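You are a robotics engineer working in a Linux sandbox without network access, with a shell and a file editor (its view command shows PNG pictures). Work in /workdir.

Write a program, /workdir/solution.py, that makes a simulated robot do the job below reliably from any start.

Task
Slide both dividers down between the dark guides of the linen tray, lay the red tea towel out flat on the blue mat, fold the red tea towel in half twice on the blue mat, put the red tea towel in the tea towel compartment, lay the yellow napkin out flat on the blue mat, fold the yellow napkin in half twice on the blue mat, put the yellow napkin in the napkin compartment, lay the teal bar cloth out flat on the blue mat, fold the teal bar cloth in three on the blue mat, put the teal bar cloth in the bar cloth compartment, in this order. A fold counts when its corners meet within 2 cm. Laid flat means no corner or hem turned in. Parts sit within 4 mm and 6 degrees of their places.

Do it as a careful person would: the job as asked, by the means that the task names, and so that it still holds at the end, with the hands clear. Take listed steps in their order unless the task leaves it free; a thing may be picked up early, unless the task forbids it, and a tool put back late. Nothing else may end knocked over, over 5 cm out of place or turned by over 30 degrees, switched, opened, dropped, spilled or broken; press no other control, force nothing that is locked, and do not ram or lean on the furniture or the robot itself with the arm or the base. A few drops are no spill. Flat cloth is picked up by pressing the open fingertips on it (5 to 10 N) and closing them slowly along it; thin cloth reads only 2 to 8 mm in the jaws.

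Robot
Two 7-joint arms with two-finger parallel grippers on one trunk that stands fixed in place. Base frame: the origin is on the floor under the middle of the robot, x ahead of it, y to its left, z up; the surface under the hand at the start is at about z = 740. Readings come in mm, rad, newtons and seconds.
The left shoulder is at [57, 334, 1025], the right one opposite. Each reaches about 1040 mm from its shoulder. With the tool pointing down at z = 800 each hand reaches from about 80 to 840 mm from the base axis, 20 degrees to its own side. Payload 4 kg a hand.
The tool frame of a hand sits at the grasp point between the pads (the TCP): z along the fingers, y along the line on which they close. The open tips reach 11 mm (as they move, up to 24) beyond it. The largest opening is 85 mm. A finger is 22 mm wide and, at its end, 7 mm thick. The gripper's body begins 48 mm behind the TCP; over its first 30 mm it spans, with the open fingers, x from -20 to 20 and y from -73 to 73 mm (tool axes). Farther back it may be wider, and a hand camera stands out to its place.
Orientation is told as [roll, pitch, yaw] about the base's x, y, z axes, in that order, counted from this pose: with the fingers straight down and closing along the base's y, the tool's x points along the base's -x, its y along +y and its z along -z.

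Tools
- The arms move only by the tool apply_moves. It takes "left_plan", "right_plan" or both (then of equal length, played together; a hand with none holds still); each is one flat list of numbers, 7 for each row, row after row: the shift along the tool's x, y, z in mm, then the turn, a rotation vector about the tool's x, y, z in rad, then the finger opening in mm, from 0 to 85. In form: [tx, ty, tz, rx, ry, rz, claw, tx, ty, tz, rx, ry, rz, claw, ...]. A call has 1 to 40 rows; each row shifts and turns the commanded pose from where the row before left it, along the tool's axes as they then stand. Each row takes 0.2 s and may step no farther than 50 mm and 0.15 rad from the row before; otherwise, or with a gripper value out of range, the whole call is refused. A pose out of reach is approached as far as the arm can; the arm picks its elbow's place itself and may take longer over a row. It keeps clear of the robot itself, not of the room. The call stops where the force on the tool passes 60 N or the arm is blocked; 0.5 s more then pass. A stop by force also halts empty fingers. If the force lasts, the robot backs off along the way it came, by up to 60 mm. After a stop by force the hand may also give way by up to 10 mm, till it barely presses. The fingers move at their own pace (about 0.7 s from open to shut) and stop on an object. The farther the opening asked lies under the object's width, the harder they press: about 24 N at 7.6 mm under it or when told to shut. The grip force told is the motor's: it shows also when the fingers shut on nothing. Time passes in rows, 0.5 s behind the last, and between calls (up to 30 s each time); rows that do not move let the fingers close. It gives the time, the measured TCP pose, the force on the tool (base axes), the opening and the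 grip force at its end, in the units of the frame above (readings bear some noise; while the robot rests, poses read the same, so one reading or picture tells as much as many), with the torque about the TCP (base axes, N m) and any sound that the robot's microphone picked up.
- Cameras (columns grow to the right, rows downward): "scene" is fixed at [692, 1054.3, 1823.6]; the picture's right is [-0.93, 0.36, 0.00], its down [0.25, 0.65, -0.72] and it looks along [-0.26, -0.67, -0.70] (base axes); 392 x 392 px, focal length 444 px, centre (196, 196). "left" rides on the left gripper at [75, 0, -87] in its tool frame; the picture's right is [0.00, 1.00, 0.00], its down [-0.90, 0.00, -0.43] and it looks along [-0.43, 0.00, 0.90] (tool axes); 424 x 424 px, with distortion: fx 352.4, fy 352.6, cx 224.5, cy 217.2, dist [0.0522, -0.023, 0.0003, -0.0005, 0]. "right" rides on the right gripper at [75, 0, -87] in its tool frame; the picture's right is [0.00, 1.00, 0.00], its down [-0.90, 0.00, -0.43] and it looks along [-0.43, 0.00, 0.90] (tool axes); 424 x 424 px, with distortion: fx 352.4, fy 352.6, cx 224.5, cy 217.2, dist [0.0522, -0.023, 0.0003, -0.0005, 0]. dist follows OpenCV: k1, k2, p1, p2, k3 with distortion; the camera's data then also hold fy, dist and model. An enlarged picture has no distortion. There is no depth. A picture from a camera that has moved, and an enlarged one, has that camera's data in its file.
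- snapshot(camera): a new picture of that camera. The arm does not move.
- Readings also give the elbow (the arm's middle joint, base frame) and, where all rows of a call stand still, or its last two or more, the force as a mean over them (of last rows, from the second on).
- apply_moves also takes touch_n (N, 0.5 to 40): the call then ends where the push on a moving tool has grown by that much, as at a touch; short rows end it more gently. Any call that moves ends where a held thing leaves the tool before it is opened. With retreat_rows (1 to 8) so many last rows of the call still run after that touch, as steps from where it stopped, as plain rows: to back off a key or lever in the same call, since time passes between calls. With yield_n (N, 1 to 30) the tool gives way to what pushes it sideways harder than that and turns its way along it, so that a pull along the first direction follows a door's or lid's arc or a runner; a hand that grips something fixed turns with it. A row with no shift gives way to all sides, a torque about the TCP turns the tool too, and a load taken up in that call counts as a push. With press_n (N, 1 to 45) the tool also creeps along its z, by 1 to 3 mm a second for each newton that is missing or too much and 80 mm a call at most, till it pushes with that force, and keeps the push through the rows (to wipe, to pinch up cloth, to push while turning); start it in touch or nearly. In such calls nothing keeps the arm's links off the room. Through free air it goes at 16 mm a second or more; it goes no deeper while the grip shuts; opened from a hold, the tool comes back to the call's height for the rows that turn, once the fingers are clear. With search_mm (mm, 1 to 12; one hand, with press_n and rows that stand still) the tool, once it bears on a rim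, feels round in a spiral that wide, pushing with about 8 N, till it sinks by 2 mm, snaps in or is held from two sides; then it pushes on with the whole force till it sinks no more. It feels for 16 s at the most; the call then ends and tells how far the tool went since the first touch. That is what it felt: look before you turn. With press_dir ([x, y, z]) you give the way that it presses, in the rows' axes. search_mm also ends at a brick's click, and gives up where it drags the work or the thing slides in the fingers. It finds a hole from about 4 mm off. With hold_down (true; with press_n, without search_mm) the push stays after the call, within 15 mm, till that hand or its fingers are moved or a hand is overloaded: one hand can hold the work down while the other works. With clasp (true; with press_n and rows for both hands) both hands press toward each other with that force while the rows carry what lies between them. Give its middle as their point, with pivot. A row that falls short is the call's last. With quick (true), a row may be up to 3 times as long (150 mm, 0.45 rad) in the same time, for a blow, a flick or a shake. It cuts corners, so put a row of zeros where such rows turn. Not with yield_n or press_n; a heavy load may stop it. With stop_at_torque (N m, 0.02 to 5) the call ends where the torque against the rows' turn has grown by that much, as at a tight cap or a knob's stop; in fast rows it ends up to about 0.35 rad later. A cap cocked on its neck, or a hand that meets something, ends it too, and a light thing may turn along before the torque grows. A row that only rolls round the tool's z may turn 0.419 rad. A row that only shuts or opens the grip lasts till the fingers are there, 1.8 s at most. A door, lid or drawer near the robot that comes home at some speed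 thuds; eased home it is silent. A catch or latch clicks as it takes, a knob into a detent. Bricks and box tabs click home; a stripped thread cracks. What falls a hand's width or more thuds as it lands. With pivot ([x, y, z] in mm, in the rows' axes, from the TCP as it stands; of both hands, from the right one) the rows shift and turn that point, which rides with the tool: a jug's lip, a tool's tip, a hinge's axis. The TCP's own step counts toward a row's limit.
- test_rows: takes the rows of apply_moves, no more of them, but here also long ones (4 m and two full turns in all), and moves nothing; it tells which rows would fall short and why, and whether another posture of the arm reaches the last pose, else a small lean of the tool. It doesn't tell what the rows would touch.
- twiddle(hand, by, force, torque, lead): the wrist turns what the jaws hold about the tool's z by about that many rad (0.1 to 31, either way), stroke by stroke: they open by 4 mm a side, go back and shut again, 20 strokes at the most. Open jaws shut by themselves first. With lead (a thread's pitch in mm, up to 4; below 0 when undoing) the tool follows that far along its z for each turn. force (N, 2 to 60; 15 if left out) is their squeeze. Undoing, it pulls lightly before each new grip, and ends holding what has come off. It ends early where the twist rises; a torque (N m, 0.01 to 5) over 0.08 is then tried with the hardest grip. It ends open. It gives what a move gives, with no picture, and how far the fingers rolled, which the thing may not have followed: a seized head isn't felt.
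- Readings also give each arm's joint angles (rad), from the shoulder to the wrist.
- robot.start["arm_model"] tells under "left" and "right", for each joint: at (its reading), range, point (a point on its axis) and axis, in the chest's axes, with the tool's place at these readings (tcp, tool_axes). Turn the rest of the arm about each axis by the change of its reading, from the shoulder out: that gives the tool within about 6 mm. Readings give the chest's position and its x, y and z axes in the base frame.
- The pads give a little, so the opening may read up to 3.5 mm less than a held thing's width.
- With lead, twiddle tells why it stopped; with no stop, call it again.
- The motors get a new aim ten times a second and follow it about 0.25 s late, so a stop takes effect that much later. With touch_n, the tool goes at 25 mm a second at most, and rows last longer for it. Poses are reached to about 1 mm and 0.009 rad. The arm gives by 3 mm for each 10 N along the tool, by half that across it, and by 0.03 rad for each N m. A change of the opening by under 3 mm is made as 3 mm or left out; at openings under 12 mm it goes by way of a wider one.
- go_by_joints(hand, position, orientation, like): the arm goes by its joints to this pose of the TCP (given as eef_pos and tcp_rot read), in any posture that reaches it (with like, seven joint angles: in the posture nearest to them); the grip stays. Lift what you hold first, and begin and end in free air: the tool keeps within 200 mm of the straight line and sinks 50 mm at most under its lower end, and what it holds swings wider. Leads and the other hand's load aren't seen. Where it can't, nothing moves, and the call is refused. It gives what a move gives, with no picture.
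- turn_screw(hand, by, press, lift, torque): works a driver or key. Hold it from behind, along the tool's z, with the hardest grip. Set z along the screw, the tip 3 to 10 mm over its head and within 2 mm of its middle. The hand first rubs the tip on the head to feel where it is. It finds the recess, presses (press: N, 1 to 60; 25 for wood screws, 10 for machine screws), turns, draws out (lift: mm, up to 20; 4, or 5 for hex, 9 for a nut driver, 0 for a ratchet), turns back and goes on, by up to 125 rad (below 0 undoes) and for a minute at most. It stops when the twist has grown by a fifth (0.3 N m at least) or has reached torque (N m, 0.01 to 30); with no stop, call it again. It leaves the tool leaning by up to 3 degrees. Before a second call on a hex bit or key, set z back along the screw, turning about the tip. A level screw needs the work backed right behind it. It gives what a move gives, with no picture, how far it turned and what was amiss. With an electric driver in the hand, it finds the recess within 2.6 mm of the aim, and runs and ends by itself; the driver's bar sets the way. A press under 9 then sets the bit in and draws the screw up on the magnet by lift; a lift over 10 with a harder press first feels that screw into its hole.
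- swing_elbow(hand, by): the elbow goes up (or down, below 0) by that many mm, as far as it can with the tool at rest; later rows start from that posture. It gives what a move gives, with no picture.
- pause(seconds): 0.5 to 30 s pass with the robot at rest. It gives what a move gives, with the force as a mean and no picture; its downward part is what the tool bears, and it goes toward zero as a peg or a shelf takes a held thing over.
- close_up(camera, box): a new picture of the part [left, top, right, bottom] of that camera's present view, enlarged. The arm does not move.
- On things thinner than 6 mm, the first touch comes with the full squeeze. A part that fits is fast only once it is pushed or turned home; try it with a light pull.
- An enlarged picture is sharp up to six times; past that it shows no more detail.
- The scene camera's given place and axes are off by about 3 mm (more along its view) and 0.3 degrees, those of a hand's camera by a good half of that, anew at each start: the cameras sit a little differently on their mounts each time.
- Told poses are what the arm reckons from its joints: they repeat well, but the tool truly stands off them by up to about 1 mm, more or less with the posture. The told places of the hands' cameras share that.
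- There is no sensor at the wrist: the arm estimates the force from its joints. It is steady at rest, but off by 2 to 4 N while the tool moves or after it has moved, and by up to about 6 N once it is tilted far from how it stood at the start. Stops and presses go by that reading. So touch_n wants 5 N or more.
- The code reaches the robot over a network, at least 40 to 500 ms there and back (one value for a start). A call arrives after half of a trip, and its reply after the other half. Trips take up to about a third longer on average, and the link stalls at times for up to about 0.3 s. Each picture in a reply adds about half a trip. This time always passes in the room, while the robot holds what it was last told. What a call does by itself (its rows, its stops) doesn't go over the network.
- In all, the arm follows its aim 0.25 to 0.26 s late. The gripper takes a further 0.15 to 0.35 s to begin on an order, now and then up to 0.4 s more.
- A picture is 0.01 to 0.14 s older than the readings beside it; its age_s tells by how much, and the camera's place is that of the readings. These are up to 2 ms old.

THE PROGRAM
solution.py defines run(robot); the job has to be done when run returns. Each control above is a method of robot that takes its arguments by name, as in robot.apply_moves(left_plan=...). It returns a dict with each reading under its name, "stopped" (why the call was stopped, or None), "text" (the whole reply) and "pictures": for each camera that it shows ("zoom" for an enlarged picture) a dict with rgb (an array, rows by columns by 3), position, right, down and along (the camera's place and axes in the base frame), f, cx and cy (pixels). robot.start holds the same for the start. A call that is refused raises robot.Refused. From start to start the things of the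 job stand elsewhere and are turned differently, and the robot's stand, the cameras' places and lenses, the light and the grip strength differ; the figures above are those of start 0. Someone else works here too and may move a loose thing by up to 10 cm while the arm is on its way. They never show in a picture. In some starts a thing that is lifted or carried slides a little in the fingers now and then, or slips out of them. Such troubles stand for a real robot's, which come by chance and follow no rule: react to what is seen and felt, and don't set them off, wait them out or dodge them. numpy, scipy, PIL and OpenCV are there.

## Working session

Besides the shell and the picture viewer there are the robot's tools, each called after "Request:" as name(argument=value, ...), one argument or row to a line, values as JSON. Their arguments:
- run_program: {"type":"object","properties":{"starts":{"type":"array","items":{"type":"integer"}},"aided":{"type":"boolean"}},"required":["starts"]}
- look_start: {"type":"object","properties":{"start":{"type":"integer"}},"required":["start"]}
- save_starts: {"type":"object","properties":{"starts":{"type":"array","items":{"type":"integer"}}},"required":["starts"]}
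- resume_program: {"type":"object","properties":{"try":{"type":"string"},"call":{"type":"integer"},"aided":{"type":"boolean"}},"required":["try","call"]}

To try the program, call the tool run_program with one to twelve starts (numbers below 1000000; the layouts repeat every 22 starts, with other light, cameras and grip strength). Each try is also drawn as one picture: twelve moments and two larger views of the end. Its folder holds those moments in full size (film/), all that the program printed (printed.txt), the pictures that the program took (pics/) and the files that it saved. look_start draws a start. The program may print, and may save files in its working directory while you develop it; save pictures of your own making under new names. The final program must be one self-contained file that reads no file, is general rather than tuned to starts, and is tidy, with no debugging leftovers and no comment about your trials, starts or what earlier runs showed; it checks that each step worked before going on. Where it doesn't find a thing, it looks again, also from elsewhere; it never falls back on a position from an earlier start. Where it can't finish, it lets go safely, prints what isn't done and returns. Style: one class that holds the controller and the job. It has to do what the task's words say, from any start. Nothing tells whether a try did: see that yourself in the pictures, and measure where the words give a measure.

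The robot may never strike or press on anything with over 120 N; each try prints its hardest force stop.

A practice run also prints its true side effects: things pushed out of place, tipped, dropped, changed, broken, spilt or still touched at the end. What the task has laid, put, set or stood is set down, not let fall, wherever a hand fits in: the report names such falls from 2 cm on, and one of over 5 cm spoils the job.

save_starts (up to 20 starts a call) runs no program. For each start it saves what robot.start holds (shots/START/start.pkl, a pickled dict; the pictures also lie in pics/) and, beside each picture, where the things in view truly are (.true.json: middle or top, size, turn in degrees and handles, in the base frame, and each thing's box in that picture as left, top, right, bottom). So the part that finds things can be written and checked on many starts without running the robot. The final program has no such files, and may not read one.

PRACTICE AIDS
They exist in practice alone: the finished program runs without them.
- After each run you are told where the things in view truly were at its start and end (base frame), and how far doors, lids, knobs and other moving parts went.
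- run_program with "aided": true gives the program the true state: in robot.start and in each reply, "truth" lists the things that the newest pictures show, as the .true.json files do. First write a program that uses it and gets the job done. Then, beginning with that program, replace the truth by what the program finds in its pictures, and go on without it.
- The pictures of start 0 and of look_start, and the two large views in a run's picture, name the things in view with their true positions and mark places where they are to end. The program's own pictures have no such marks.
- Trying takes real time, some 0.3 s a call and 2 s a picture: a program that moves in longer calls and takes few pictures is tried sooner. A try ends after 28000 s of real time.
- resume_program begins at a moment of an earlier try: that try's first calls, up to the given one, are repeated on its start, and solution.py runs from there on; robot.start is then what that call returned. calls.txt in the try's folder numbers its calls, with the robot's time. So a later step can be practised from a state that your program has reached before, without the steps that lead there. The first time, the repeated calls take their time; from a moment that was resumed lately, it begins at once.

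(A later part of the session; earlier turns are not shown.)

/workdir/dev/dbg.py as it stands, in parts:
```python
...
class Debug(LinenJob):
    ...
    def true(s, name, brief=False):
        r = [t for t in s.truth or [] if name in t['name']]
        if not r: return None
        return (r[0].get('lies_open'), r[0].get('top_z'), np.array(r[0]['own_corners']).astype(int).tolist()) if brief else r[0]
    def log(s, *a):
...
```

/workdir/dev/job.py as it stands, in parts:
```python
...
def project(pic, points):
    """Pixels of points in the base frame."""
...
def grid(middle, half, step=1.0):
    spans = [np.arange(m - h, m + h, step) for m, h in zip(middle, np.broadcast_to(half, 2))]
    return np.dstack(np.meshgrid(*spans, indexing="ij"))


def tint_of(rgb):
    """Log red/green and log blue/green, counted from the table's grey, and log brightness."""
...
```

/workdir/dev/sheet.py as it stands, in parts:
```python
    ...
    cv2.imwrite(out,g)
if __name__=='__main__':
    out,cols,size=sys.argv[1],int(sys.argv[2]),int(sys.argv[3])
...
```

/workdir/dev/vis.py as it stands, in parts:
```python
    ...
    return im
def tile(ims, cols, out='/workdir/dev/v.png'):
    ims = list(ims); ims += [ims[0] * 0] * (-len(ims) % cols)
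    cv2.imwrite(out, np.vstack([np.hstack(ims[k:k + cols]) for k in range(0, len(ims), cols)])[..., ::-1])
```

Request:
run_program(
  starts=[0,1,2,6,10,17],
  aided=true,
)

```text
start 0: the program ran to its end; ended at 168 s after 87 calls; force stops 0; side effects: none; picture: runs/007_start0/film.png
truly, at the start (base frame, mm): bamboo divider middle [712.0, -68.0, 766.0], turned -89.0 degrees; bamboo divider middle [762.0, -68.0, 766.0], turned -89.0 degrees; red tea towel middle [656.0, 425.0, 757.0], its own corners [[727.0, 494.0, 741.0], [773.0, 451.0, 748.0], [735.0, 358.0, 741.0], [574.0, 442.0, 745.0]], 23% lying open; blue mat top [440.0, 10.0, 742.0], turned -90.0 degrees; tea towel compartment top [676.0, -410.0, 748.0], turned -90.0 degrees; yellow napkin middle [392.0, 437.0, 756.0], its own corners [[359.0, 529.0, 741.0], [352.0, 403.0, 742.0], [441.0, 320.0, 741.0], [436.0, 550.0, 741.0]], 37% lying open; napkin compartment top [495.0, -410.0, 748.0], turned -90.0 degrees; teal bar cloth middle [699.0, 153.0, 764.0], its own corners [[766.0, 145.0, 744.0], [678.0, 99.0, 745.0], [760.0, 135.0, 763.0], [671.0, 265.0, 743.0]], 26% lying open; bar cloth compartment top [344.0, -410.0, 748.0], turned -90.0 degrees; bamboo linen tray middle [525.0, -410.0, 764.0], turned -90.0 degrees; divider rest middle [737.0, -68.0, 750.0], turned -89.0 degrees
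truly, at the end (base frame, mm): bamboo divider middle [712.0, -68.0, 766.0], turned -89.0 degrees; bamboo divider middle [762.0, -68.0, 766.0], turned -89.0 degrees; red tea towel middle [320.0, -13.0, 749.0], its own corners [[513.0, 95.0, 743.0], [290.0, 227.0, 743.0], [303.0, -84.0, 743.0], [252.0, -143.0, 748.0]], 62% lying open; blue mat top [440.0, 10.0, 742.0], turned -90.0 degrees; tea towel compartment top [676.0, -410.0, 748.0], turned -90.0 degrees; yellow napkin middle [392.0, 437.0, 756.0], its own corners [[359.0, 529.0, 741.0], [352.0, 403.0, 742.0], [441.0, 320.0, 741.0], [436.0, 550.0, 741.0]], 37% lying open; napkin compartment top [495.0, -410.0, 748.0], turned -90.0 degrees; teal bar cloth middle [699.0, 153.0, 764.0], its own corners [[766.0, 145.0, 744.0], [678.0, 99.0, 745.0], [760.0, 135.0, 763.0], [671.0, 265.0, 743.0]], 26% lying open; bar cloth compartment top [344.0, -410.0, 748.0], turned -90.0 degrees; divider rest middle [737.0, -68.0, 750.0], turned -89.0 degrees; bamboo linen tray middle [525.0, -410.0, 764.0], turned -90.0 degrees
EXC Stuck('the red tea towel does not lie flat')

start 1: the program ran to its end; ended at 173 s after 86 calls; force stops 0; side effects: none; picture: runs/007_start1/film.png
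truly, at the start (base frame, mm): bamboo divider middle [743.0, -114.0, 766.0], turned -101.0 degrees; bamboo divider middle [792.0, -124.0, 766.0], turned -101.0 degrees; red tea towel middle [656.0, 362.0, 758.0], its own corners [[732.0, 419.0, 741.0], [763.0, 350.0, 741.0], [724.0, 280.0, 741.0], [620.0, 453.0, 742.0]], 23% lying open; blue mat top [490.0, -40.0, 742.0], turned -90.0 degrees; tea towel compartment top [726.0, -460.0, 748.0], turned -90.0 degrees; yellow napkin middle [430.0, 330.0, 755.0], its own corners [[402.0, 426.0, 741.0], [385.0, 292.0, 743.0], [434.0, 267.0, 758.0], [477.0, 432.0, 741.0]], 33% lying open; napkin compartment top [545.0, -460.0, 748.0], turned -90.0 degrees; teal bar cloth middle [764.0, 107.0, 762.0], its own corners [[835.0, 109.0, 744.0], [753.0, 18.0, 746.0], [820.0, 66.0, 760.0], [694.0, 223.0, 746.0]], 27% lying open; bar cloth compartment top [394.0, -460.0, 748.0], turned -90.0 degrees; divider rest middle [768.0, -119.0, 750.0], turned -101.0 degrees; bamboo linen tray middle [575.0, -460.0, 764.0], turned -90.0 degrees
truly, at the end (base frame, mm): bamboo divider middle [743.0, -114.0, 766.0], turned -101.0 degrees; bamboo divider middle [792.0, -124.0, 766.0], turned -101.0 degrees; red tea towel middle [656.0, 362.0, 758.0], its own corners [[732.0, 419.0, 741.0], [763.0, 350.0, 741.0], [724.0, 280.0, 741.0], [620.0, 453.0, 742.0]], 23% lying open; blue mat top [490.0, -40.0, 742.0], turned -90.0 degrees; tea towel compartment top [726.0, -460.0, 748.0], turned -90.0 degrees; yellow napkin middle [494.0, -10.0, 744.0], its own corners [[629.0, 130.0, 751.0], [630.0, -134.0, 748.0], [365.0, -141.0, 743.0], [372.0, 125.0, 743.0]], 92% lying open; napkin compartment top [545.0, -460.0, 748.0], turned -90.0 degrees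; teal bar cloth middle [764.0, 107.0, 762.0], its own corners [[835.0, 109.0, 744.0], [753.0, 18.0, 746.0], [820.0, 66.0, 760.0], [694.0, 223.0, 746.0]], 27% lying open; bar cloth compartment top [394.0, -460.0, 748.0], turned -90.0 degrees; divider rest middle [768.0, -119.0, 750.0], turned -101.0 degrees; bamboo linen tray middle [575.0, -460.0, 764.0], turned -90.0 degrees
EXC Stuck('the yellow napkin does not lie flat')

start 2: the program ran to its end; ended at 146 s after 68 calls; force stops 0; side effects: none; picture: runs/007_start2/film.png
truly, at the start (base frame, mm): bamboo divider middle [711.0, -56.0, 766.0], turned -65.0 degrees; bamboo divider middle [757.0, -36.0, 766.0], turned -65.0 degrees; red tea towel middle [654.0, 419.0, 755.0], its own corners [[726.0, 487.0, 741.0], [770.0, 435.0, 741.0], [736.0, 329.0, 741.0], [550.0, 465.0, 743.0]], 25% lying open; blue mat top [440.0, 10.0, 742.0], turned -90.0 degrees; tea towel compartment top [676.0, -410.0, 748.0], turned -90.0 degrees; yellow napkin middle [379.0, 402.0, 758.0], its own corners [[377.0, 485.0, 741.0], [338.0, 364.0, 742.0], [397.0, 299.0, 754.0], [420.0, 491.0, 741.0]], 28% lying open; napkin compartment top [495.0, -410.0, 748.0], turned -90.0 degrees; teal bar cloth middle [728.0, 152.0, 765.0], its own corners [[793.0, 160.0, 744.0], [719.0, 97.0, 745.0], [790.0, 155.0, 766.0], [673.0, 250.0, 743.0]], 24% lying open; bar cloth compartment top [344.0, -410.0, 748.0], turned -90.0 degrees; bamboo linen tray middle [525.0, -410.0, 764.0], turned -90.0 degrees; divider rest middle [734.0, -46.0, 750.0], turned -65.0 degrees
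truly, at the end (base frame, mm): bamboo divider middle [711.0, -56.0, 766.0], turned -65.0 degrees; bamboo divider middle [757.0, -36.0, 766.0], turned -65.0 degrees; red tea towel middle [654.0, 419.0, 755.0], its own corners [[726.0, 487.0, 741.0], [770.0, 435.0, 741.0], [736.0, 329.0, 741.0], [550.0, 465.0, 743.0]], 25% lying open; blue mat top [440.0, 10.0, 742.0], turned -90.0 degrees; tea towel compartment top [676.0, -410.0, 748.0], turned -90.0 degrees; yellow napkin middle [379.0, 402.0, 758.0], its own corners [[377.0, 485.0, 741.0], [338.0, 364.0, 742.0], [397.0, 299.0, 754.0], [420.0, 491.0, 741.0]], 28% lying open; napkin compartment top [495.0, -410.0, 748.0], turned -90.0 degrees; teal bar cloth middle [451.0, 2.0, 749.0], its own corners [[523.0, -30.0, 745.0], [414.0, 178.0, 745.0], [409.0, -52.0, 745.0], [485.0, -168.0, 745.0]], 76% lying open; bar cloth compartment top [344.0, -410.0, 748.0], turned -90.0 degrees; bamboo linen tray middle [525.0, -410.0, 764.0], turned -90.0 degrees; divider rest middle [734.0, -46.0, 750.0], turned -65.0 degrees
EXC Stuck('the teal bar cloth does not lie flat')

start 6: the program ran to its end; ended at 134 s after 79 calls; force stops 0; side effects: none; picture: runs/007_start6/film.png
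truly, at the start (base frame, mm): bamboo divider middle [695.0, 100.0, 766.0], turned -96.0 degrees; bamboo divider middle [745.0, 95.0, 766.0], turned -96.0 degrees; red tea towel middle [673.0, 631.0, 757.0], its own corners [[758.0, 675.0, 741.0], [796.0, 627.0, 741.0], [730.0, 548.0, 741.0], [534.0, 645.0, 741.0]], 26% lying open; blue mat top [440.0, 210.0, 742.0], turned -90.0 degrees; tea towel compartment top [676.0, -210.0, 748.0], turned -90.0 degrees; yellow napkin middle [354.0, 641.0, 756.0], its own corners [[327.0, 733.0, 741.0], [307.0, 609.0, 742.0], [457.0, 544.0, 741.0], [392.0, 754.0, 743.0]], 37% lying open; napkin compartment top [495.0, -210.0, 748.0], turned -90.0 degrees; teal bar cloth middle [753.0, 364.0, 764.0], its own corners [[821.0, 357.0, 744.0], [735.0, 313.0, 745.0], [816.0, 349.0, 772.0], [729.0, 476.0, 743.0]], 26% lying open; bar cloth compartment top [344.0, -210.0, 748.0], turned -90.0 degrees; bamboo linen tray middle [525.0, -210.0, 764.0], turned -90.0 degrees
truly, at the end (base frame, mm): bamboo divider middle [695.0, 100.0, 766.0], turned -96.0 degrees; bamboo divider middle [745.0, 95.0, 766.0], turned -96.0 degrees; red tea towel middle [670.0, 632.0, 757.0], its own corners [[758.0, 675.0, 741.0], [796.0, 627.0, 741.0], [724.0, 538.0, 747.0], [519.0, 658.0, 741.0]], 28% lying open; blue mat top [440.0, 210.0, 742.0], turned -90.0 degrees; tea towel compartment top [676.0, -210.0, 748.0], turned -90.0 degrees; yellow napkin middle [354.0, 641.0, 756.0], its own corners [[327.0, 733.0, 741.0], [307.0, 609.0, 742.0], [457.0, 544.0, 741.0], [392.0, 754.0, 743.0]], 37% lying open; napkin compartment top [495.0, -210.0, 748.0], turned -90.0 degrees; teal bar cloth middle [753.0, 364.0, 764.0], its own corners [[821.0,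 357.0, 744.0], [735.0, 313.0, 745.0], [816.0, 349.0, 772.0], [729.0, 476.0, 743.0]], 26% lying open; bar cloth compartment top [344.0, -210.0, 748.0], turned -90.0 degrees; bamboo linen tray middle [525.0, -210.0, 764.0], turned -90.0 degrees
EXC Stuck('the red tea towel does not lie flat')

start 10: the program ran to its end; ended at 159 s after 79 calls; force stops 0; side effects: none; picture: runs/007_start10/film.png
truly, at the start (base frame, mm): bamboo divider middle [738.0, -247.0, 766.0], turned -92.0 degrees; bamboo divider middle [788.0, -248.0, 766.0], turned -92.0 degrees; red tea towel middle [638.0, 249.0, 757.0], its own corners [[732.0, 296.0, 741.0], [762.0, 239.0, 745.0], [671.0, 126.0, 741.0], [484.0, 271.0, 745.0]], 26% lying open; blue mat top [490.0, -140.0, 742.0], turned -90.0 degrees; tea towel compartment top [726.0, -560.0, 748.0], turned -90.0 degrees; yellow napkin middle [391.0, 241.0, 755.0], its own corners [[360.0, 334.0, 741.0], [354.0, 203.0, 741.0], [439.0, 118.0, 741.0], [437.0, 353.0, 741.0]], 36% lying open; napkin compartment top [545.0, -560.0, 748.0], turned -90.0 degrees; teal bar cloth middle [782.0, 27.0, 763.0], its own corners [[840.0, 48.0, 743.0], [773.0, -30.0, 743.0], [847.0, 23.0, 754.0], [742.0, 139.0, 746.0]], 26% lying open; bar cloth compartment top [394.0, -560.0, 748.0], turned -90.0 degrees; divider rest middle [763.0, -247.0, 750.0], turned -92.0 degrees; bamboo linen tray middle [575.0, -560.0, 764.0], turned -90.0 degrees
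truly, at the end (base frame, mm): bamboo divider middle [738.0, -247.0, 766.0], turned -92.0 degrees; bamboo divider middle [788.0, -248.0, 766.0], turned -92.0 degrees; red tea towel middle [637.0, 248.0, 757.0], its own corners [[732.0, 296.0, 741.0], [762.0, 239.0, 745.0], [672.0, 126.0, 741.0], [480.0, 241.0, 744.0]], 25% lying open; blue mat top [490.0, -140.0, 742.0], turned -90.0 degrees; tea towel compartment top [726.0, -560.0, 748.0], turned -90.0 degrees; yellow napkin middle [438.0, -96.0, 745.0], its own corners [[391.0, 102.0, 744.0], [484.0, -115.0, 744.0], [367.0, -288.0, 745.0], [557.0, -96.0, 745.0]], 50% lying open; napkin compartment top [545.0, -560.0, 748.0], turned -90.0 degrees; teal bar cloth middle [782.0, 27.0, 763.0], its own corners [[840.0, 48.0, 743.0], [773.0, -30.0, 743.0], [847.0, 23.0, 754.0], [742.0, 139.0, 746.0]], 26% lying open; bar cloth compartment top [394.0, -560.0, 748.0], turned -90.0 degrees; bamboo linen tray middle [575.0, -560.0, 764.0], turned -90.0 degrees; divider rest middle [763.0, -247.0, 750.0], turned -92.0 degrees
EXC Stuck('the yellow napkin does not lie flat')

start 17: the program ran to its end; ended at 124 s after 64 calls; force stops 0; side effects: none; picture: runs/007_start17/film.png
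truly, at the start (base frame, mm): bamboo divider middle [712.0, -191.0, 766.0], turned -100.0 degrees; bamboo divider middle [762.0, -200.0, 766.0], turned -100.0 degrees; red tea towel middle [695.0, 307.0, 759.0], its own corners [[778.0, 350.0, 741.0], [807.0, 301.0, 741.0], [755.0, 240.0, 741.0], [577.0, 350.0, 741.0]], 22% lying open; blue mat top [440.0, -90.0, 742.0], turned -90.0 degrees; tea towel compartment top [676.0, -510.0, 748.0], turned -90.0 degrees; yellow napkin middle [428.0, 329.0, 755.0], its own corners [[378.0, 406.0, 741.0], [394.0, 280.0, 742.0], [505.0, 212.0, 742.0], [450.0, 450.0, 742.0]], 37% lying open; napkin compartment top [495.0, -510.0, 748.0], turned -90.0 degrees; teal bar cloth middle [732.0, 77.0, 763.0], its own corners [[790.0, 98.0, 743.0], [723.0, 20.0, 743.0], [797.0, 73.0, 754.0], [692.0, 189.0, 746.0]], 26% lying open; bar cloth compartment top [344.0, -510.0, 748.0], turned -90.0 degrees; bamboo linen tray middle [525.0, -510.0, 764.0], turned -90.0 degrees
truly, at the end (base frame, mm): bamboo divider middle [712.0, -191.0, 766.0], turned -100.0 degrees; bamboo divider middle [762.0, -200.0, 766.0], turned -100.0 degrees; red tea towel middle [695.0, 307.0, 759.0], its own corners [[778.0, 350.0, 741.0], [807.0, 301.0, 741.0], [755.0, 240.0, 741.0], [577.0, 350.0, 741.0]], 22% lying open; blue mat top [440.0, -90.0, 742.0], turned -90.0 degrees; tea towel compartment top [676.0, -510.0, 748.0], turned -90.0 degrees; yellow napkin middle [428.0, 329.0, 755.0], its own corners [[378.0, 406.0, 741.0], [394.0, 280.0, 742.0], [505.0, 212.0, 742.0], [450.0, 450.0, 742.0]], 37% lying open; napkin compartment top [495.0, -510.0, 748.0], turned -90.0 degrees; teal bar cloth middle [732.0, 77.0, 763.0], its own corners [[790.0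, 98.0, 743.0], [723.0, 20.0, 743.0], [797.0, 73.0, 754.0], [692.0, 189.0, 746.0]], 26% lying open; bar cloth compartment top [344.0, -510.0, 748.0], turned -90.0 degrees; bamboo linen tray middle [525.0, -510.0, 764.0], turned -90.0 degrees; divider rest middle [737.0, -196.0, 750.0], turned -100.0 degrees
EXC Stuck('the teal bar cloth does not lie flat')
```

```bash
cd /workdir; for d in runs/007*; do echo $d; grep -e MAT -e '  T' -e EXC -e REFUSED -e 'out of reach' -e 'Error' $d/log.txt | cut -c1-260; tail -1 $d/log.txt | cut -c1-100; done
```

```text
runs/007_start0
[ 17    42   39] MAT [439.79   9.45] 0.00019616366683069408 736.9898668994717 {'left': array([ 0.81, -2.12, -0.02, -0.25,  2.17, -1.62]), 'right': array([ 0.65, -0.95, -1.79,  2.09,  0.33, -0.58])} [440.  10. 742.]
[ 32    76  121]   T (0.49, 770.0, [[457, 197, 751], [507, 142, 743], [483, -11, 743], [461, -180, 744]])
[ 49   107  196]   T (0.51, 770.0, [[504, 151, 746], [447, 185, 744], [577, -64, 743], [549, -159, 747]])
[ 61   126  238]   T (0.51, 782.0, [[508, 145, 745], [444, 181, 743], [580, -79, 743], [543, -163, 748]])
[ 81   158  321]   T (0.61, 782.0, [[502, 101, 743], [280, 226, 743], [299, -87, 743], [250, -143, 748]])
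[ 83   164  328]     . apply 2  l[482  93 768] w30.0 F[-0.4  0.9  1.2] r[ 267 -226  777] w30.4 F[-0.8 -0.6  0.5] right hand out of reach, approached as far as the arm can: row 2 (row 2: joint 4, 7 at its end (1 is at the shoulder); short by 10.0 mm and 0.0 rad
[ 87   168  338] EXC Traceback (most recent call last):

runs/007_start1
[ 17    45   40] MAT [489.43 -39.82] -0.0012866623287005837 738.9053141132947 {'left': array([-0.31, -1.31, -2.31, -0.29, -1.88, -0.28]), 'right': array([ 0.1 , -1.36,  0.22,  4.51,  0.6 , -2.25])} [490. -40. 742.]
[ 32    74  100]   T (0.39, 774.0, [[433, 140, 743], [530, -49, 743], [469, -180, 743], [501, 53, 743]])
[ 45    96  168]   T (0.51, 761.0, [[386, 184, 747], [528, -9, 743], [390, -165, 743], [543, -33, 759]])
[ 59   119  239]   T (0.48, 766.0, [[372, 188, 760], [546, 13, 743], [385, -164, 743], [514, -25, 751]])
[ 73   146  304]   T (0.87, 760.0, [[354, 128, 751], [608, 134, 743], [611, -111, 743], [370, -140, 743]])
[ 86   173  377] EXC Traceback (most recent call last):

runs/007_start10
[ 17    43   40] MAT [ 489.85 -139.84] -0.0006389400666160282 738.4362247443793 {'left': array([-0.55, -3.39, -3.6 ,  2.6 , -4.53,  4.12]), 'right': array([-1.55, -2.27, -0.03,  2.22, -2.89, -4.43])} [ 490. -140.  742.]
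[ 33    71   82]   T (0.37, 792.0, [[359, 335, 741], [354, 203, 741], [439, 118, 741], [434, 355, 746]])
[ 45    93  111]   T (0.37, 792.0, [[359, 335, 741], [354, 203, 741], [444, 108, 743], [439, 352, 744]])
[ 57   112  139]   T (0.37, 793.0, [[359, 335, 741], [354, 203, 741], [456, 102, 746], [443, 350, 744]])
[ 69   132  174]   T (0.39, 792.0, [[370, 334, 741], [353, 203, 741], [454, 94, 743], [453, 345, 744]])
[ 79   159  245] EXC Traceback (most recent call last):

runs/007_start17
[ 17    32   31] MAT [440.85 -89.81] 0.0006242567018573112 739.403276225739 {'left': array([ 1.67, -0.48, -2.19,  0.46,  1.96,  1.18]), 'right': array([-0.81, -0.74,  0.58, -2.37, -1.17, -2.22])} [440. -90. 742.]
[ 22    42   41]     . apply 24  l[ 778  123 1042] w30.0 F[-0.1  0.4  0.2] left hand out of reach, approached as far as the arm can: row 18 (row 18: joint 4 at its end (1 is at the shoulder); short by 6.0 mm and 0.122 rad)
[ 24    44   43]     . apply 2  l[ 776  123 1054] w36.0 F[-0.6  1.  -0.6] left hand out of reach, approached as far as the arm can: row 1 (row 1: joint 4 at its end (1 is at the shoulder); short by 25.0 mm and 0.0 rad)
[ 32    62   64]     . apply 24  l[ 777  124 1042] w30.0 F[-0.4  0.4  1. ] left hand out of reach, approached as far as the arm can: row 17 (row 17: joint 4 at its end (1 is at the shoulder); short by 4.0 mm and 0.07 rad)
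[ 34    65   66]     . apply 2  l[ 774  124 1052] w36.0 F[ 0.8 -0.7 -1.6] left hand out of reach, approached as far as the arm can: row 1 (row 1: joint 4 at its end (1 is at the shoulder); short by 24.0 mm and 0.0 rad)
[ 42    80   82]     . apply 24  l[ 776  123 1044] w29.7 F[0.6 0.3 0.8] left hand out of reach, approached as far as the arm can: row 17 (row 17: joint 4 at its end (1 is at the shoulder); short by 3.0 mm and 0.07 rad)
[ 44    83   84]     . apply 2  l[ 774  124 1054] w36.9 F[ 0.7 -1.9 -0.4] left hand out of reach, approached as far as the arm can: row 1 (row 1: joint 4 at its end (1 is at the shoulder); short by 25.0 mm and 0.0 rad)
[ 52   100  100]     . apply 24  l[ 779  125 1041] w30.0 F[0.  0.9 0.1] left hand out of reach, approached as far as the arm can: row 18 (row 18: joint 4 at its end (1 is at the shoulder); short by 4.0 mm and 0.07 rad)
[ 54   102  103]     . apply 2  l[ 777  125 1052] w36.0 F[1.  1.2 0. ] left hand out of reach, approached as far as the arm can: row 1 (row 1: joint 4 at its end (1 is at the shoulder); short by 24.0 mm and 0.0 rad)
[ 62   121  120]     . apply 24  l[ 776  124 1044] w30.0 F[-0.3  1.1 -2.3] left hand out of reach, approached as far as the arm can: row 17 (row 17: joint 4 at its end (1 is at the shoulder); short by 3.0 mm and 0.07 rad)
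[ 64   124  124]     . apply 2  l[ 775  125 1054] w36.0 F[ 2.5 -0.4  0.2] left hand out of reach, approached as far as the arm can: row 1 (row 1: joint 4 at its end (1 is at the shoulder); short by 24.0 mm and 0.0 rad)
[ 64   124  124] EXC Traceback (most recent call last):

runs/007_start2
[ 17    44   43] MAT [439.94  10.47] -0.0009314531104800508 739.2932240735702 {'left': array([ 0.33,  0.62, -0.72, -0.64, -3.5 ,  0.62]), 'right': array([ 0.22,  0.94,  1.61,  0.35, -1.82,  3.28])} [440.  10. 742.]
[ 22    55   56]     . apply 22  l[ 773  204 1040] w29.6 F[-0.7  0.  -0.6] left hand out of reach, approached as far as the arm can: row 17 (row 17: joint 4 at its end (1 is at the shoulder); short by 5.0 mm and 0.122 rad)
[ 24    58   58]     . apply 2  l[ 771  205 1045] w35.5 F[-1.5 -0.9  0.5] left hand out of reach, approached as far as the arm can: row 1 (row 1: joint 4 at its end (1 is at the shoulder); short by 30.0 mm and 0.0 rad)
[ 32    77   80]     . apply 23  l[ 771  203 1042] w30.0 F[-0.8 -0.5  0.8] left hand out of reach, approached as far as the arm can: row 17 (row 17: joint 4 at its end (1 is at the shoulder); short by 5.0 mm and 0.122 rad)
[ 34    79   83]     . apply 2  l[ 770  203 1047] w35.5 F[ 0.   0.1 -0.7] left hand out of reach, approached as far as the arm can: row 1 (row 1: joint 4 at its end (1 is at the shoulder); short by 30.0 mm and 0.0 rad)
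[ 42    97  100]     . apply 22  l[ 772  202 1043] w30.0 F[-1.7 -0.1 -0.6] left hand out of reach, approached as far as the arm can: row 16 (row 16: joint 4 at its end (1 is at the shoulder); short by 3.0 mm and 0.07 rad)
[ 44    99  102]     . apply 2  l[ 771  203 1048] w35.9 F[-1.8  0.1 -1.3] left hand out of reach, approached as far as the arm can: row 1 (row 1: joint 4 at its end (1 is at the shoulder); short by 30.0 mm and 0.0 rad)
[ 62   134  154]   T (0.77, 766.0, [[523, -30, 745], [414, 174, 745], [410, -53, 745], [482, -164, 745]])
[ 68   146  172] EXC Traceback (most recent call last):

runs/007_start6
[ 17    27   29] MAT [440.02 209.61] -0.0006055016064614881 739.429628262702 {'left': array([ 0.48, -1.68,  0.23, -1.04,  0.22, -1.2 ]), 'right': array([-0.46, -0.02, -0.99, -0.86,  6.12,  0.44])} [440. 210. 742.]
[ 79   134  154] EXC Traceback (most recent call last):
```

```bash
cd /workdir; sed -n 18,40p runs/007_start6/log.txt | cut -c1-200; echo; grep -A7 '> pinch' runs/007_start10/log.txt | cut -c1-170 | head -20; cat > dev/show.py <<'EOF'
import sys, glob, pickle, os
sys.path.insert(0, '/workdir/dev')
import numpy as np, cv2
import job
from job import *
def load(f):
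    d = pickle.load(open(f, 'rb')); d['pic']['tint'] = tint_of(d['pic']['rgb']); return d
def top(pic, middle, half=220, z=744., step=1.0):
    P = grid(middle, half, step)
    u = project(pic, np.dstack([P, np.full(P.shape[:2], z)])).astype(np.float32) - .5
    im = cv2.remap(pic['rgb'], u, None, cv2.INTER_LINEAR)
    im = np.clip(im * 1.35, 0, 255).astype(np.uint8)
    return im, lambda p: (int(round((p[1] - P[0, 0, 1]) / step)), int(round((p[0] - P[0, 0, 0]) / step)))
def shot(d, n): return load(glob.glob(f'{d}/shot{n:03d}_*.pkl')[0])
def look(f, half=220, step=1.25, label=True):
    L = pickle.load(open(f, 'rb')); d = os.path.dirname(f); sh = L['shape']
    im, px = top(shot(d, L['shots'][0])['pic'], sh['middle'], half, step=step)
    for p in sh['outline'][::5]: cv2.circle(im, px(p), 0, (255, 255, 255))
    for c in sh['corners']:
        cv2.circle(im, px(c['tip']), 2, (0, 255, 0), -1); x, y = px(c['tip'] - 26 * c['inward'])
        h = c.get('height')
        if label: cv2.putText(im, f"{np.degrees(c['angle']):.0f} h{'-' if h is None else int(h)}", (x - 20, y + 3), 0, .36, (0, 255, 0))
    if L['truth']:
        for j, p in enumerate(L['truth']['own_corners']):
            cv2.circle(im, px(p), 5, (255, 0, 255), 1); cv2.putText(im, str(j), (px(p)[0] + 5, px(p)[1]), 0, .36, (255, 120, 255))
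    cv2.putText(im, f"{os.path.basename(d)} {os.path.basename(f)[4:7]} {L['truth'] and L['truth']['lies_open']}", (3, 12), 0, .4, (255, 255, 0))
    return im
def tile(ims, cols, out='/workdir/dev/v.png'):
    ims = list(ims); ims += [ims[0] * 0] * (-len(ims) % cols)
    cv2.imwrite(out, np.vstack([np.hstack(ims[k:k + cols]) for k in range(0, len(ims), cols)])[..., ::-1])
if __name__ == '__main__':
    tile([look(f, step=float(sys.argv[2])) for f in sys.argv[3:]], int(sys.argv[1]))
EOF
python3 dev/show.py 5 1.25 runs/007_start[01]/look*.pkl runs/007_start2/look*.pkl runs/007_start10/look*.pkl; ls runs/007_start10/
```

```text
[ 23    38   40]     . apply 2  l[546 639 770] w30.0 F[1.5 0.6 1.2]
[ 24    40   45]     . apply 2 {'press_n': 8} l[546 638 766] w0.0 F[0.6 0.2 2.3]
[ 25    41   47]     . apply 1  l[546 639 807] w0.0 F[ 0.7 -0.1  1.7]
[ 25    41   47] < pinch False
[ 26    42   49]     . apply 1  l[546 639 807] w36.0 F[ 0.1 -0.4  1.6]
[ 27    44   50]     . apply 2  l[545 639 876] w36.0 F[1.2 0.4 0.7]
[ 27    44   50] < drag_out False
[ 27    44   50] > look_at_mat red
[ 28    47   54]     . apply 13  l[ 442  304 1110] w85.2 F[1.7 0.6 0.1] r[ 441  114 1108] w85.2 F[ 0.9 -0.8  0.4]
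[ 30    47   57] > fetch red
[ 30    47   57] > find_cloth red
[ 31    47   57] < find_cloth [651.29 620.03]
[ 32    52   60]     . apply 13  r[ 401 -400 1079] w85.2 F[ 0.7  0.1 -1. ]
[ 33    55   63]     . apply 9  l[ 651  640 1110] w85.2 F[-0.1  0.3  0.6]
[ 34    55   64] > drag_out left [541.76 641.44 763.43   4.16  -0.    -0.  ] red
[ 34    55   64] > pinch {left: [541.76 641.44 763.43   4.16  -0.    -0.  ]}
[ 35    58   66]     . apply 10  l[543 642 824] w30.4 F[1.7 1.  1.5]
[ 36    59   68]     . apply 2  l[542 642 771] w30.4 F[1.7 0.4 1. ]
[ 37    61   72]     . apply 2 {'press_n': 8} l[542 642 766] w0.0 F[ 0.3 -1.4  4.6]
[ 38    62   75]     . apply 1  l[542 642 805] w0.0 F[1.9 0.2 1.1]
[ 38    62   75] < pinch False
[ 39    63   76]     . apply 1  l[542 642 805] w36.0 F[ 1.5 -0.2  0.9]
[ 40    64   78]     . apply 2  l[542 642 876] w36.0 F[0.6 0.4 0.2]

[ 21    50   47] > pinch {left: [436.3  339.06 762.44   3.12  -0.     0.  ]}
[ 22    55   52]     . apply 18  l[438 341 824] w30.4 F[-1.9  0.9  0.5]
[ 23    56   54]     . apply 2  l[436 339 769] w30.4 F[-1.9  2.9 -0.7]
[ 24    59   61]     . apply 2 {'press_n': 8} l[436 339 765] w1.2 F[-1.8  0.9  7.4]
[ 25    60   64]     . apply 1  l[436 339 802] w1.2 F[-2.2  0.1 -0.2]
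[ 25    60   64] < pinch False
[ 26    61   69]     . apply 1  l[436 339 802] w36.0 F[-2.2  0.7 -0.5]
[ 27    62   71]     . apply 2  l[436 338 872] w36.0 F[-1.7  1.  -0.6]
--
[ 33    71   82] > pinch {left: [433.71 339.38 762.44   4.74  -0.     0.  ], right: [438.9  133.48 762.44  -4.69   0.    -0.  ]}
[ 34    76   85]     . apply 8  l[434 340 823] w30.4 F[-2.1 -0.6 -1.2] r[438 133 823] w30.0 F[ 0.3  1.5 -0.9]
[ 35    77   87]     . apply 2  l[434 341 770] w30.4 F[-1.1  0.8 -0.5] r[438 134 770] w30.0 F[-0.1  0.9  0. ]
[ 36    80   93]     . apply 2 {'press_n': 8} l[434 341 765] w0.0 F[-2.   0.6  7.7] r[439 136 765] w1.6 F[-0.7 -0.2  8.4]
[ 37    81   97]     . apply 1  l[434 340 803] w0.0 F[-2.1 -0.4 -0.6] r[439 134 799] w1.6 F[-0.9  0.5  0.6]
[ 37    81   97] < pinch False
[ 38    83  101]     . apply 1  l[434 340 802] w36.0 F[-2.1 -0.4 -0.6] r[439 134 799] w35.6 F[-0.9  0.5  0.7]
[ 39    85  102]     . apply 2  l[434 340 871] w36.0 F[-0.2  0.6 -1. ] r[438 134 869] w35.6 F[-2.1 -0.2 -0.1]
--
[ 45    93  111] > pinch {left: [438.68 336.4  762.44   4.73  -0.     0.  ], right: [443.37 126.55 762.44  -4.69   0.    -0.  ]}
[ 46    97  114]     . apply 8  l[439 338 823] w30.0 F[-1.3 -0.6  0.1] r[444 126 822] w30.0 F[-0.9 -0.5 -0.6]
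calls.txt
film
film.png
log.txt
look017.pkl
look021.pkl
look025.pkl
look029.pkl
pics
printed.txt
shot001_find_mat.pkl
shot002_find_mat.pkl
shot003_find_mat.pkl
shot004_find_mat.pkl
shot005_find_mat.pkl
shot006_find_mat.pkl
shot007_find_mat.pkl
shot008_find_mat.pkl
shot009_find_mat.pkl
shot010_find_mat.pkl
shot011_find_mat.pkl
shot012_find_cloth.pkl
shot013_fetch.pkl
shot014_look_at_mat.pkl
shot015_look_at_mat.pkl
shot016_look_at_mat.pkl
shot017_look_at_mat.pkl
shot018_look_at_mat.pkl
shot019_look_at_mat.pkl
shot020_look_at_mat.pkl
shot021_look_at_mat.pkl
shot022_look_at_mat.pkl
shot023_look_at_mat.pkl
shot024_look_at_mat.pkl
shot025_look_at_mat.pkl
shot026_look_at_mat.pkl
shot027_look_at_mat.pkl
shot028_look_at_mat.pkl
shot029_look_at_mat.pkl
solution.pyTraceback (most recent call last):
  File "/workdir/dev/show.py", line 32, in <module>
    tile([look(f, step=float(sys.argv[2])) for f in sys.argv[3:]], int(sys.argv[1]))
    ~~~~^^^^^^^^^^^^^^^^^^^^^^^^^^^^^^^^^^^^^^^^^^^^^^^^^^^^^^^^^^^^^^^^^^^^^^^^^^^^
  File "/workdir/dev/show.py", line 30, in tile
    cv2.imwrite(out, np.vstack([np.hstack(ims[k:k + cols]) for k in range(0, len(ims), cols)])[..., ::-1])
                                ~~~~~~~~~^^^^^^^^^^^^^^^^^
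    return _nx.concatenate(arrs, 1, dtype=dtype, casting=casting)
           ~~~~~~~~~~~~~~~^^^^^^^^^^^^^^^^^^^^^^^^^^^^^^^^^^^^^^^
ValueError: all the input array dimensions except for the concatenation axis must match exactly, but along dimension 0, the array at index 0 has size 352 and the array at index 3 has size 353
```

View /workdir/dev/v.png

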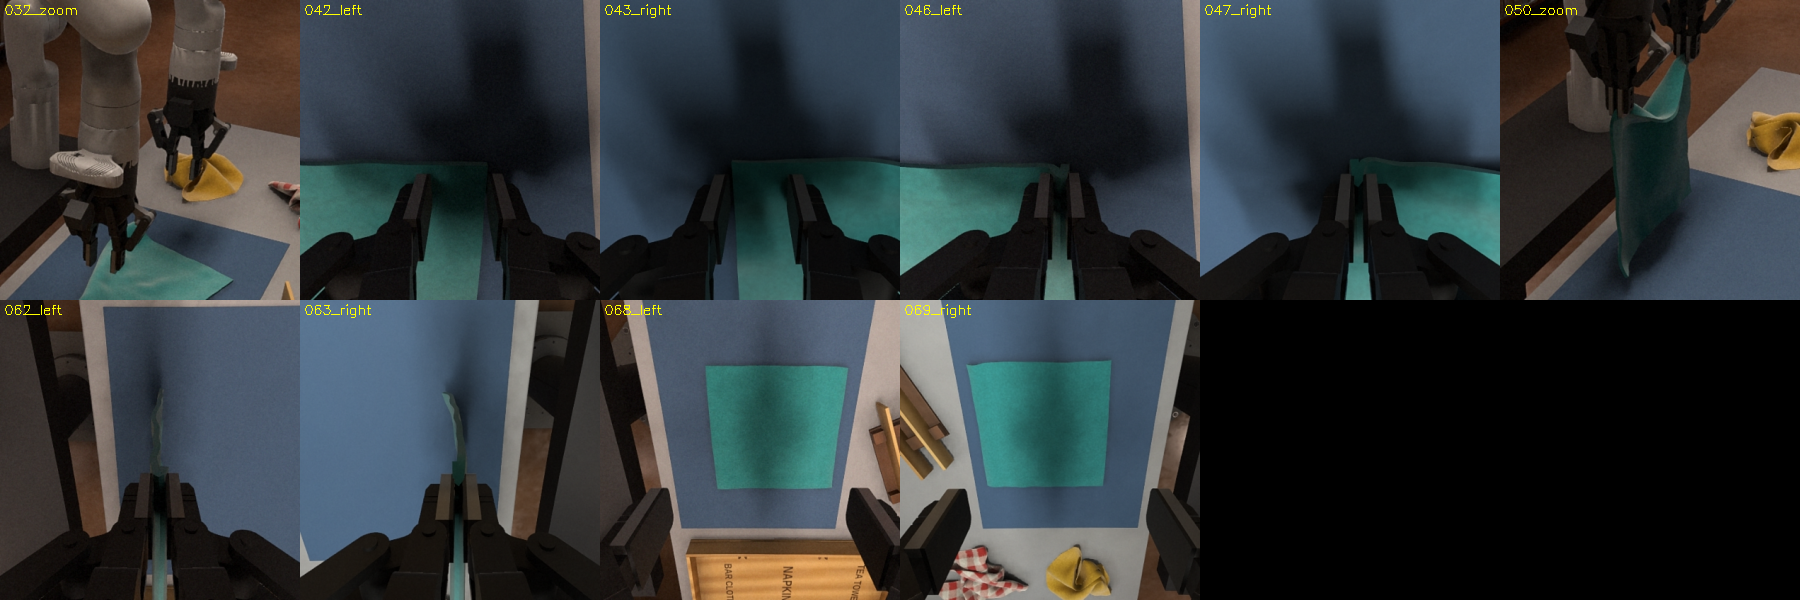

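```bash
cd /workdir && ls -la . dev runs && wc -l dev/*.py && cat solution.py
```

```text
.:
total 36
drwxr-xr-x  7 agent agent 4096 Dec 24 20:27 .
drwxr-xr-x 22 root  root  4096 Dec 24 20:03 ..
drwxr-xr-x  3 agent agent 4096 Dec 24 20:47 dev
drwxr-xr-x  2 agent agent 4096 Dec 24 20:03 pics
drwxr-xr-x 19 agent agent 4096 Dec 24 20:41 runs
drwxr-xr-x 24 agent agent 4096 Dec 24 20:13 shots
-rw-r--r--  1 agent agent  422 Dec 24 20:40 solution.py
drwxr-xr-x  3 agent agent 4096 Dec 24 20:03 start0

dev:
total 6408
drwxr-xr-x 3 agent agent    4096 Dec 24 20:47 .
drwxr-xr-x 7 agent agent    4096 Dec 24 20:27 ..
drwxr-xr-x 2 agent agent    4096 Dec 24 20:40 __pycache__
-rw-r--r-- 1 agent agent    7060 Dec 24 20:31 base.py
-rw-r--r-- 1 agent agent    3945 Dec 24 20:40 dbg.py
-rw-r--r-- 1 agent agent   33002 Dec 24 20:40 job.py
-rw-r--r-- 1 agent agent 2905087 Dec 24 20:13 scenes0.png
-rw-r--r-- 1 agent agent 2392000 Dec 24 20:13 scenes1.png
-rw-r--r-- 1 agent agent     917 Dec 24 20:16 sheet.py
-rw-r--r-- 1 agent agent    1935 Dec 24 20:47 show.py
-rw-r--r-- 1 agent agent 1183669 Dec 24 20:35 v.png
-rw-r--r-- 1 agent agent    5445 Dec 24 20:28 vis.py

runs:
total 76
drwxr-xr-x 19 agent agent 4096 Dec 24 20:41 .
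drwxr-xr-x  7 agent agent 4096 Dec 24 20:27 ..
drwxr-xr-x  4 agent agent 4096 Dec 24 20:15 003_start0
drwxr-xr-x  4 agent agent 4096 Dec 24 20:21 004_start0
drwxr-xr-x  4 agent agent 4096 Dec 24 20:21 004_start1
drwxr-xr-x  4 agent agent 4096 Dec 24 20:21 004_start10
drwxr-xr-x  4 agent agent 4096 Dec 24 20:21 004_start17
drwxr-xr-x  4 agent agent 4096 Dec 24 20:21 004_start2
drwxr-xr-x  4 agent agent 4096 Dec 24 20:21 004_start6
drwxr-xr-x  4 agent agent 4096 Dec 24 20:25 005_start0
drwxr-xr-x  4 agent agent 4096 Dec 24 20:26 005_start1
drwxr-xr-x  4 agent agent 4096 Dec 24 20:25 005_start2
drwxr-xr-x  4 agent agent 4096 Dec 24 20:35 006_start2
drwxr-xr-x  4 agent agent 4096 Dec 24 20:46 007_start0
drwxr-xr-x  4 agent agent 4096 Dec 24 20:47 007_start1
drwxr-xr-x  4 agent agent 4096 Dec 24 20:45 007_start10
drwxr-xr-x  4 agent agent 4096 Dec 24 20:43 007_start17
drwxr-xr-x  4 agent agent 4096 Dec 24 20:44 007_start2
drwxr-xr-x  4 agent agent 4096 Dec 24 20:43 007_start6
  128 dev/base.py
   67 dev/dbg.py
  655 dev/job.py
   18 dev/sheet.py
   32 dev/show.py
   94 dev/vis.py
  994 total
import sys; sys.path.insert(0, '/workdir/dev')
from dbg import *
def run(robot):
    c = Debug(robot)
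    def go():
        for h in HANDS: c.take_posture(h)
        c.find_mat(); c.log('MAT', c.mat, c.mat_turn, c.level, c.mount, np.array([t for t in robot.start['truth'] if 'tea towel comp' in t['name']][0]['top']) + [-236, 420, -6])
        c.spread(['red', 'yellow', 'teal'][start_number() % 3], 4)
    guarded(c, go)
```

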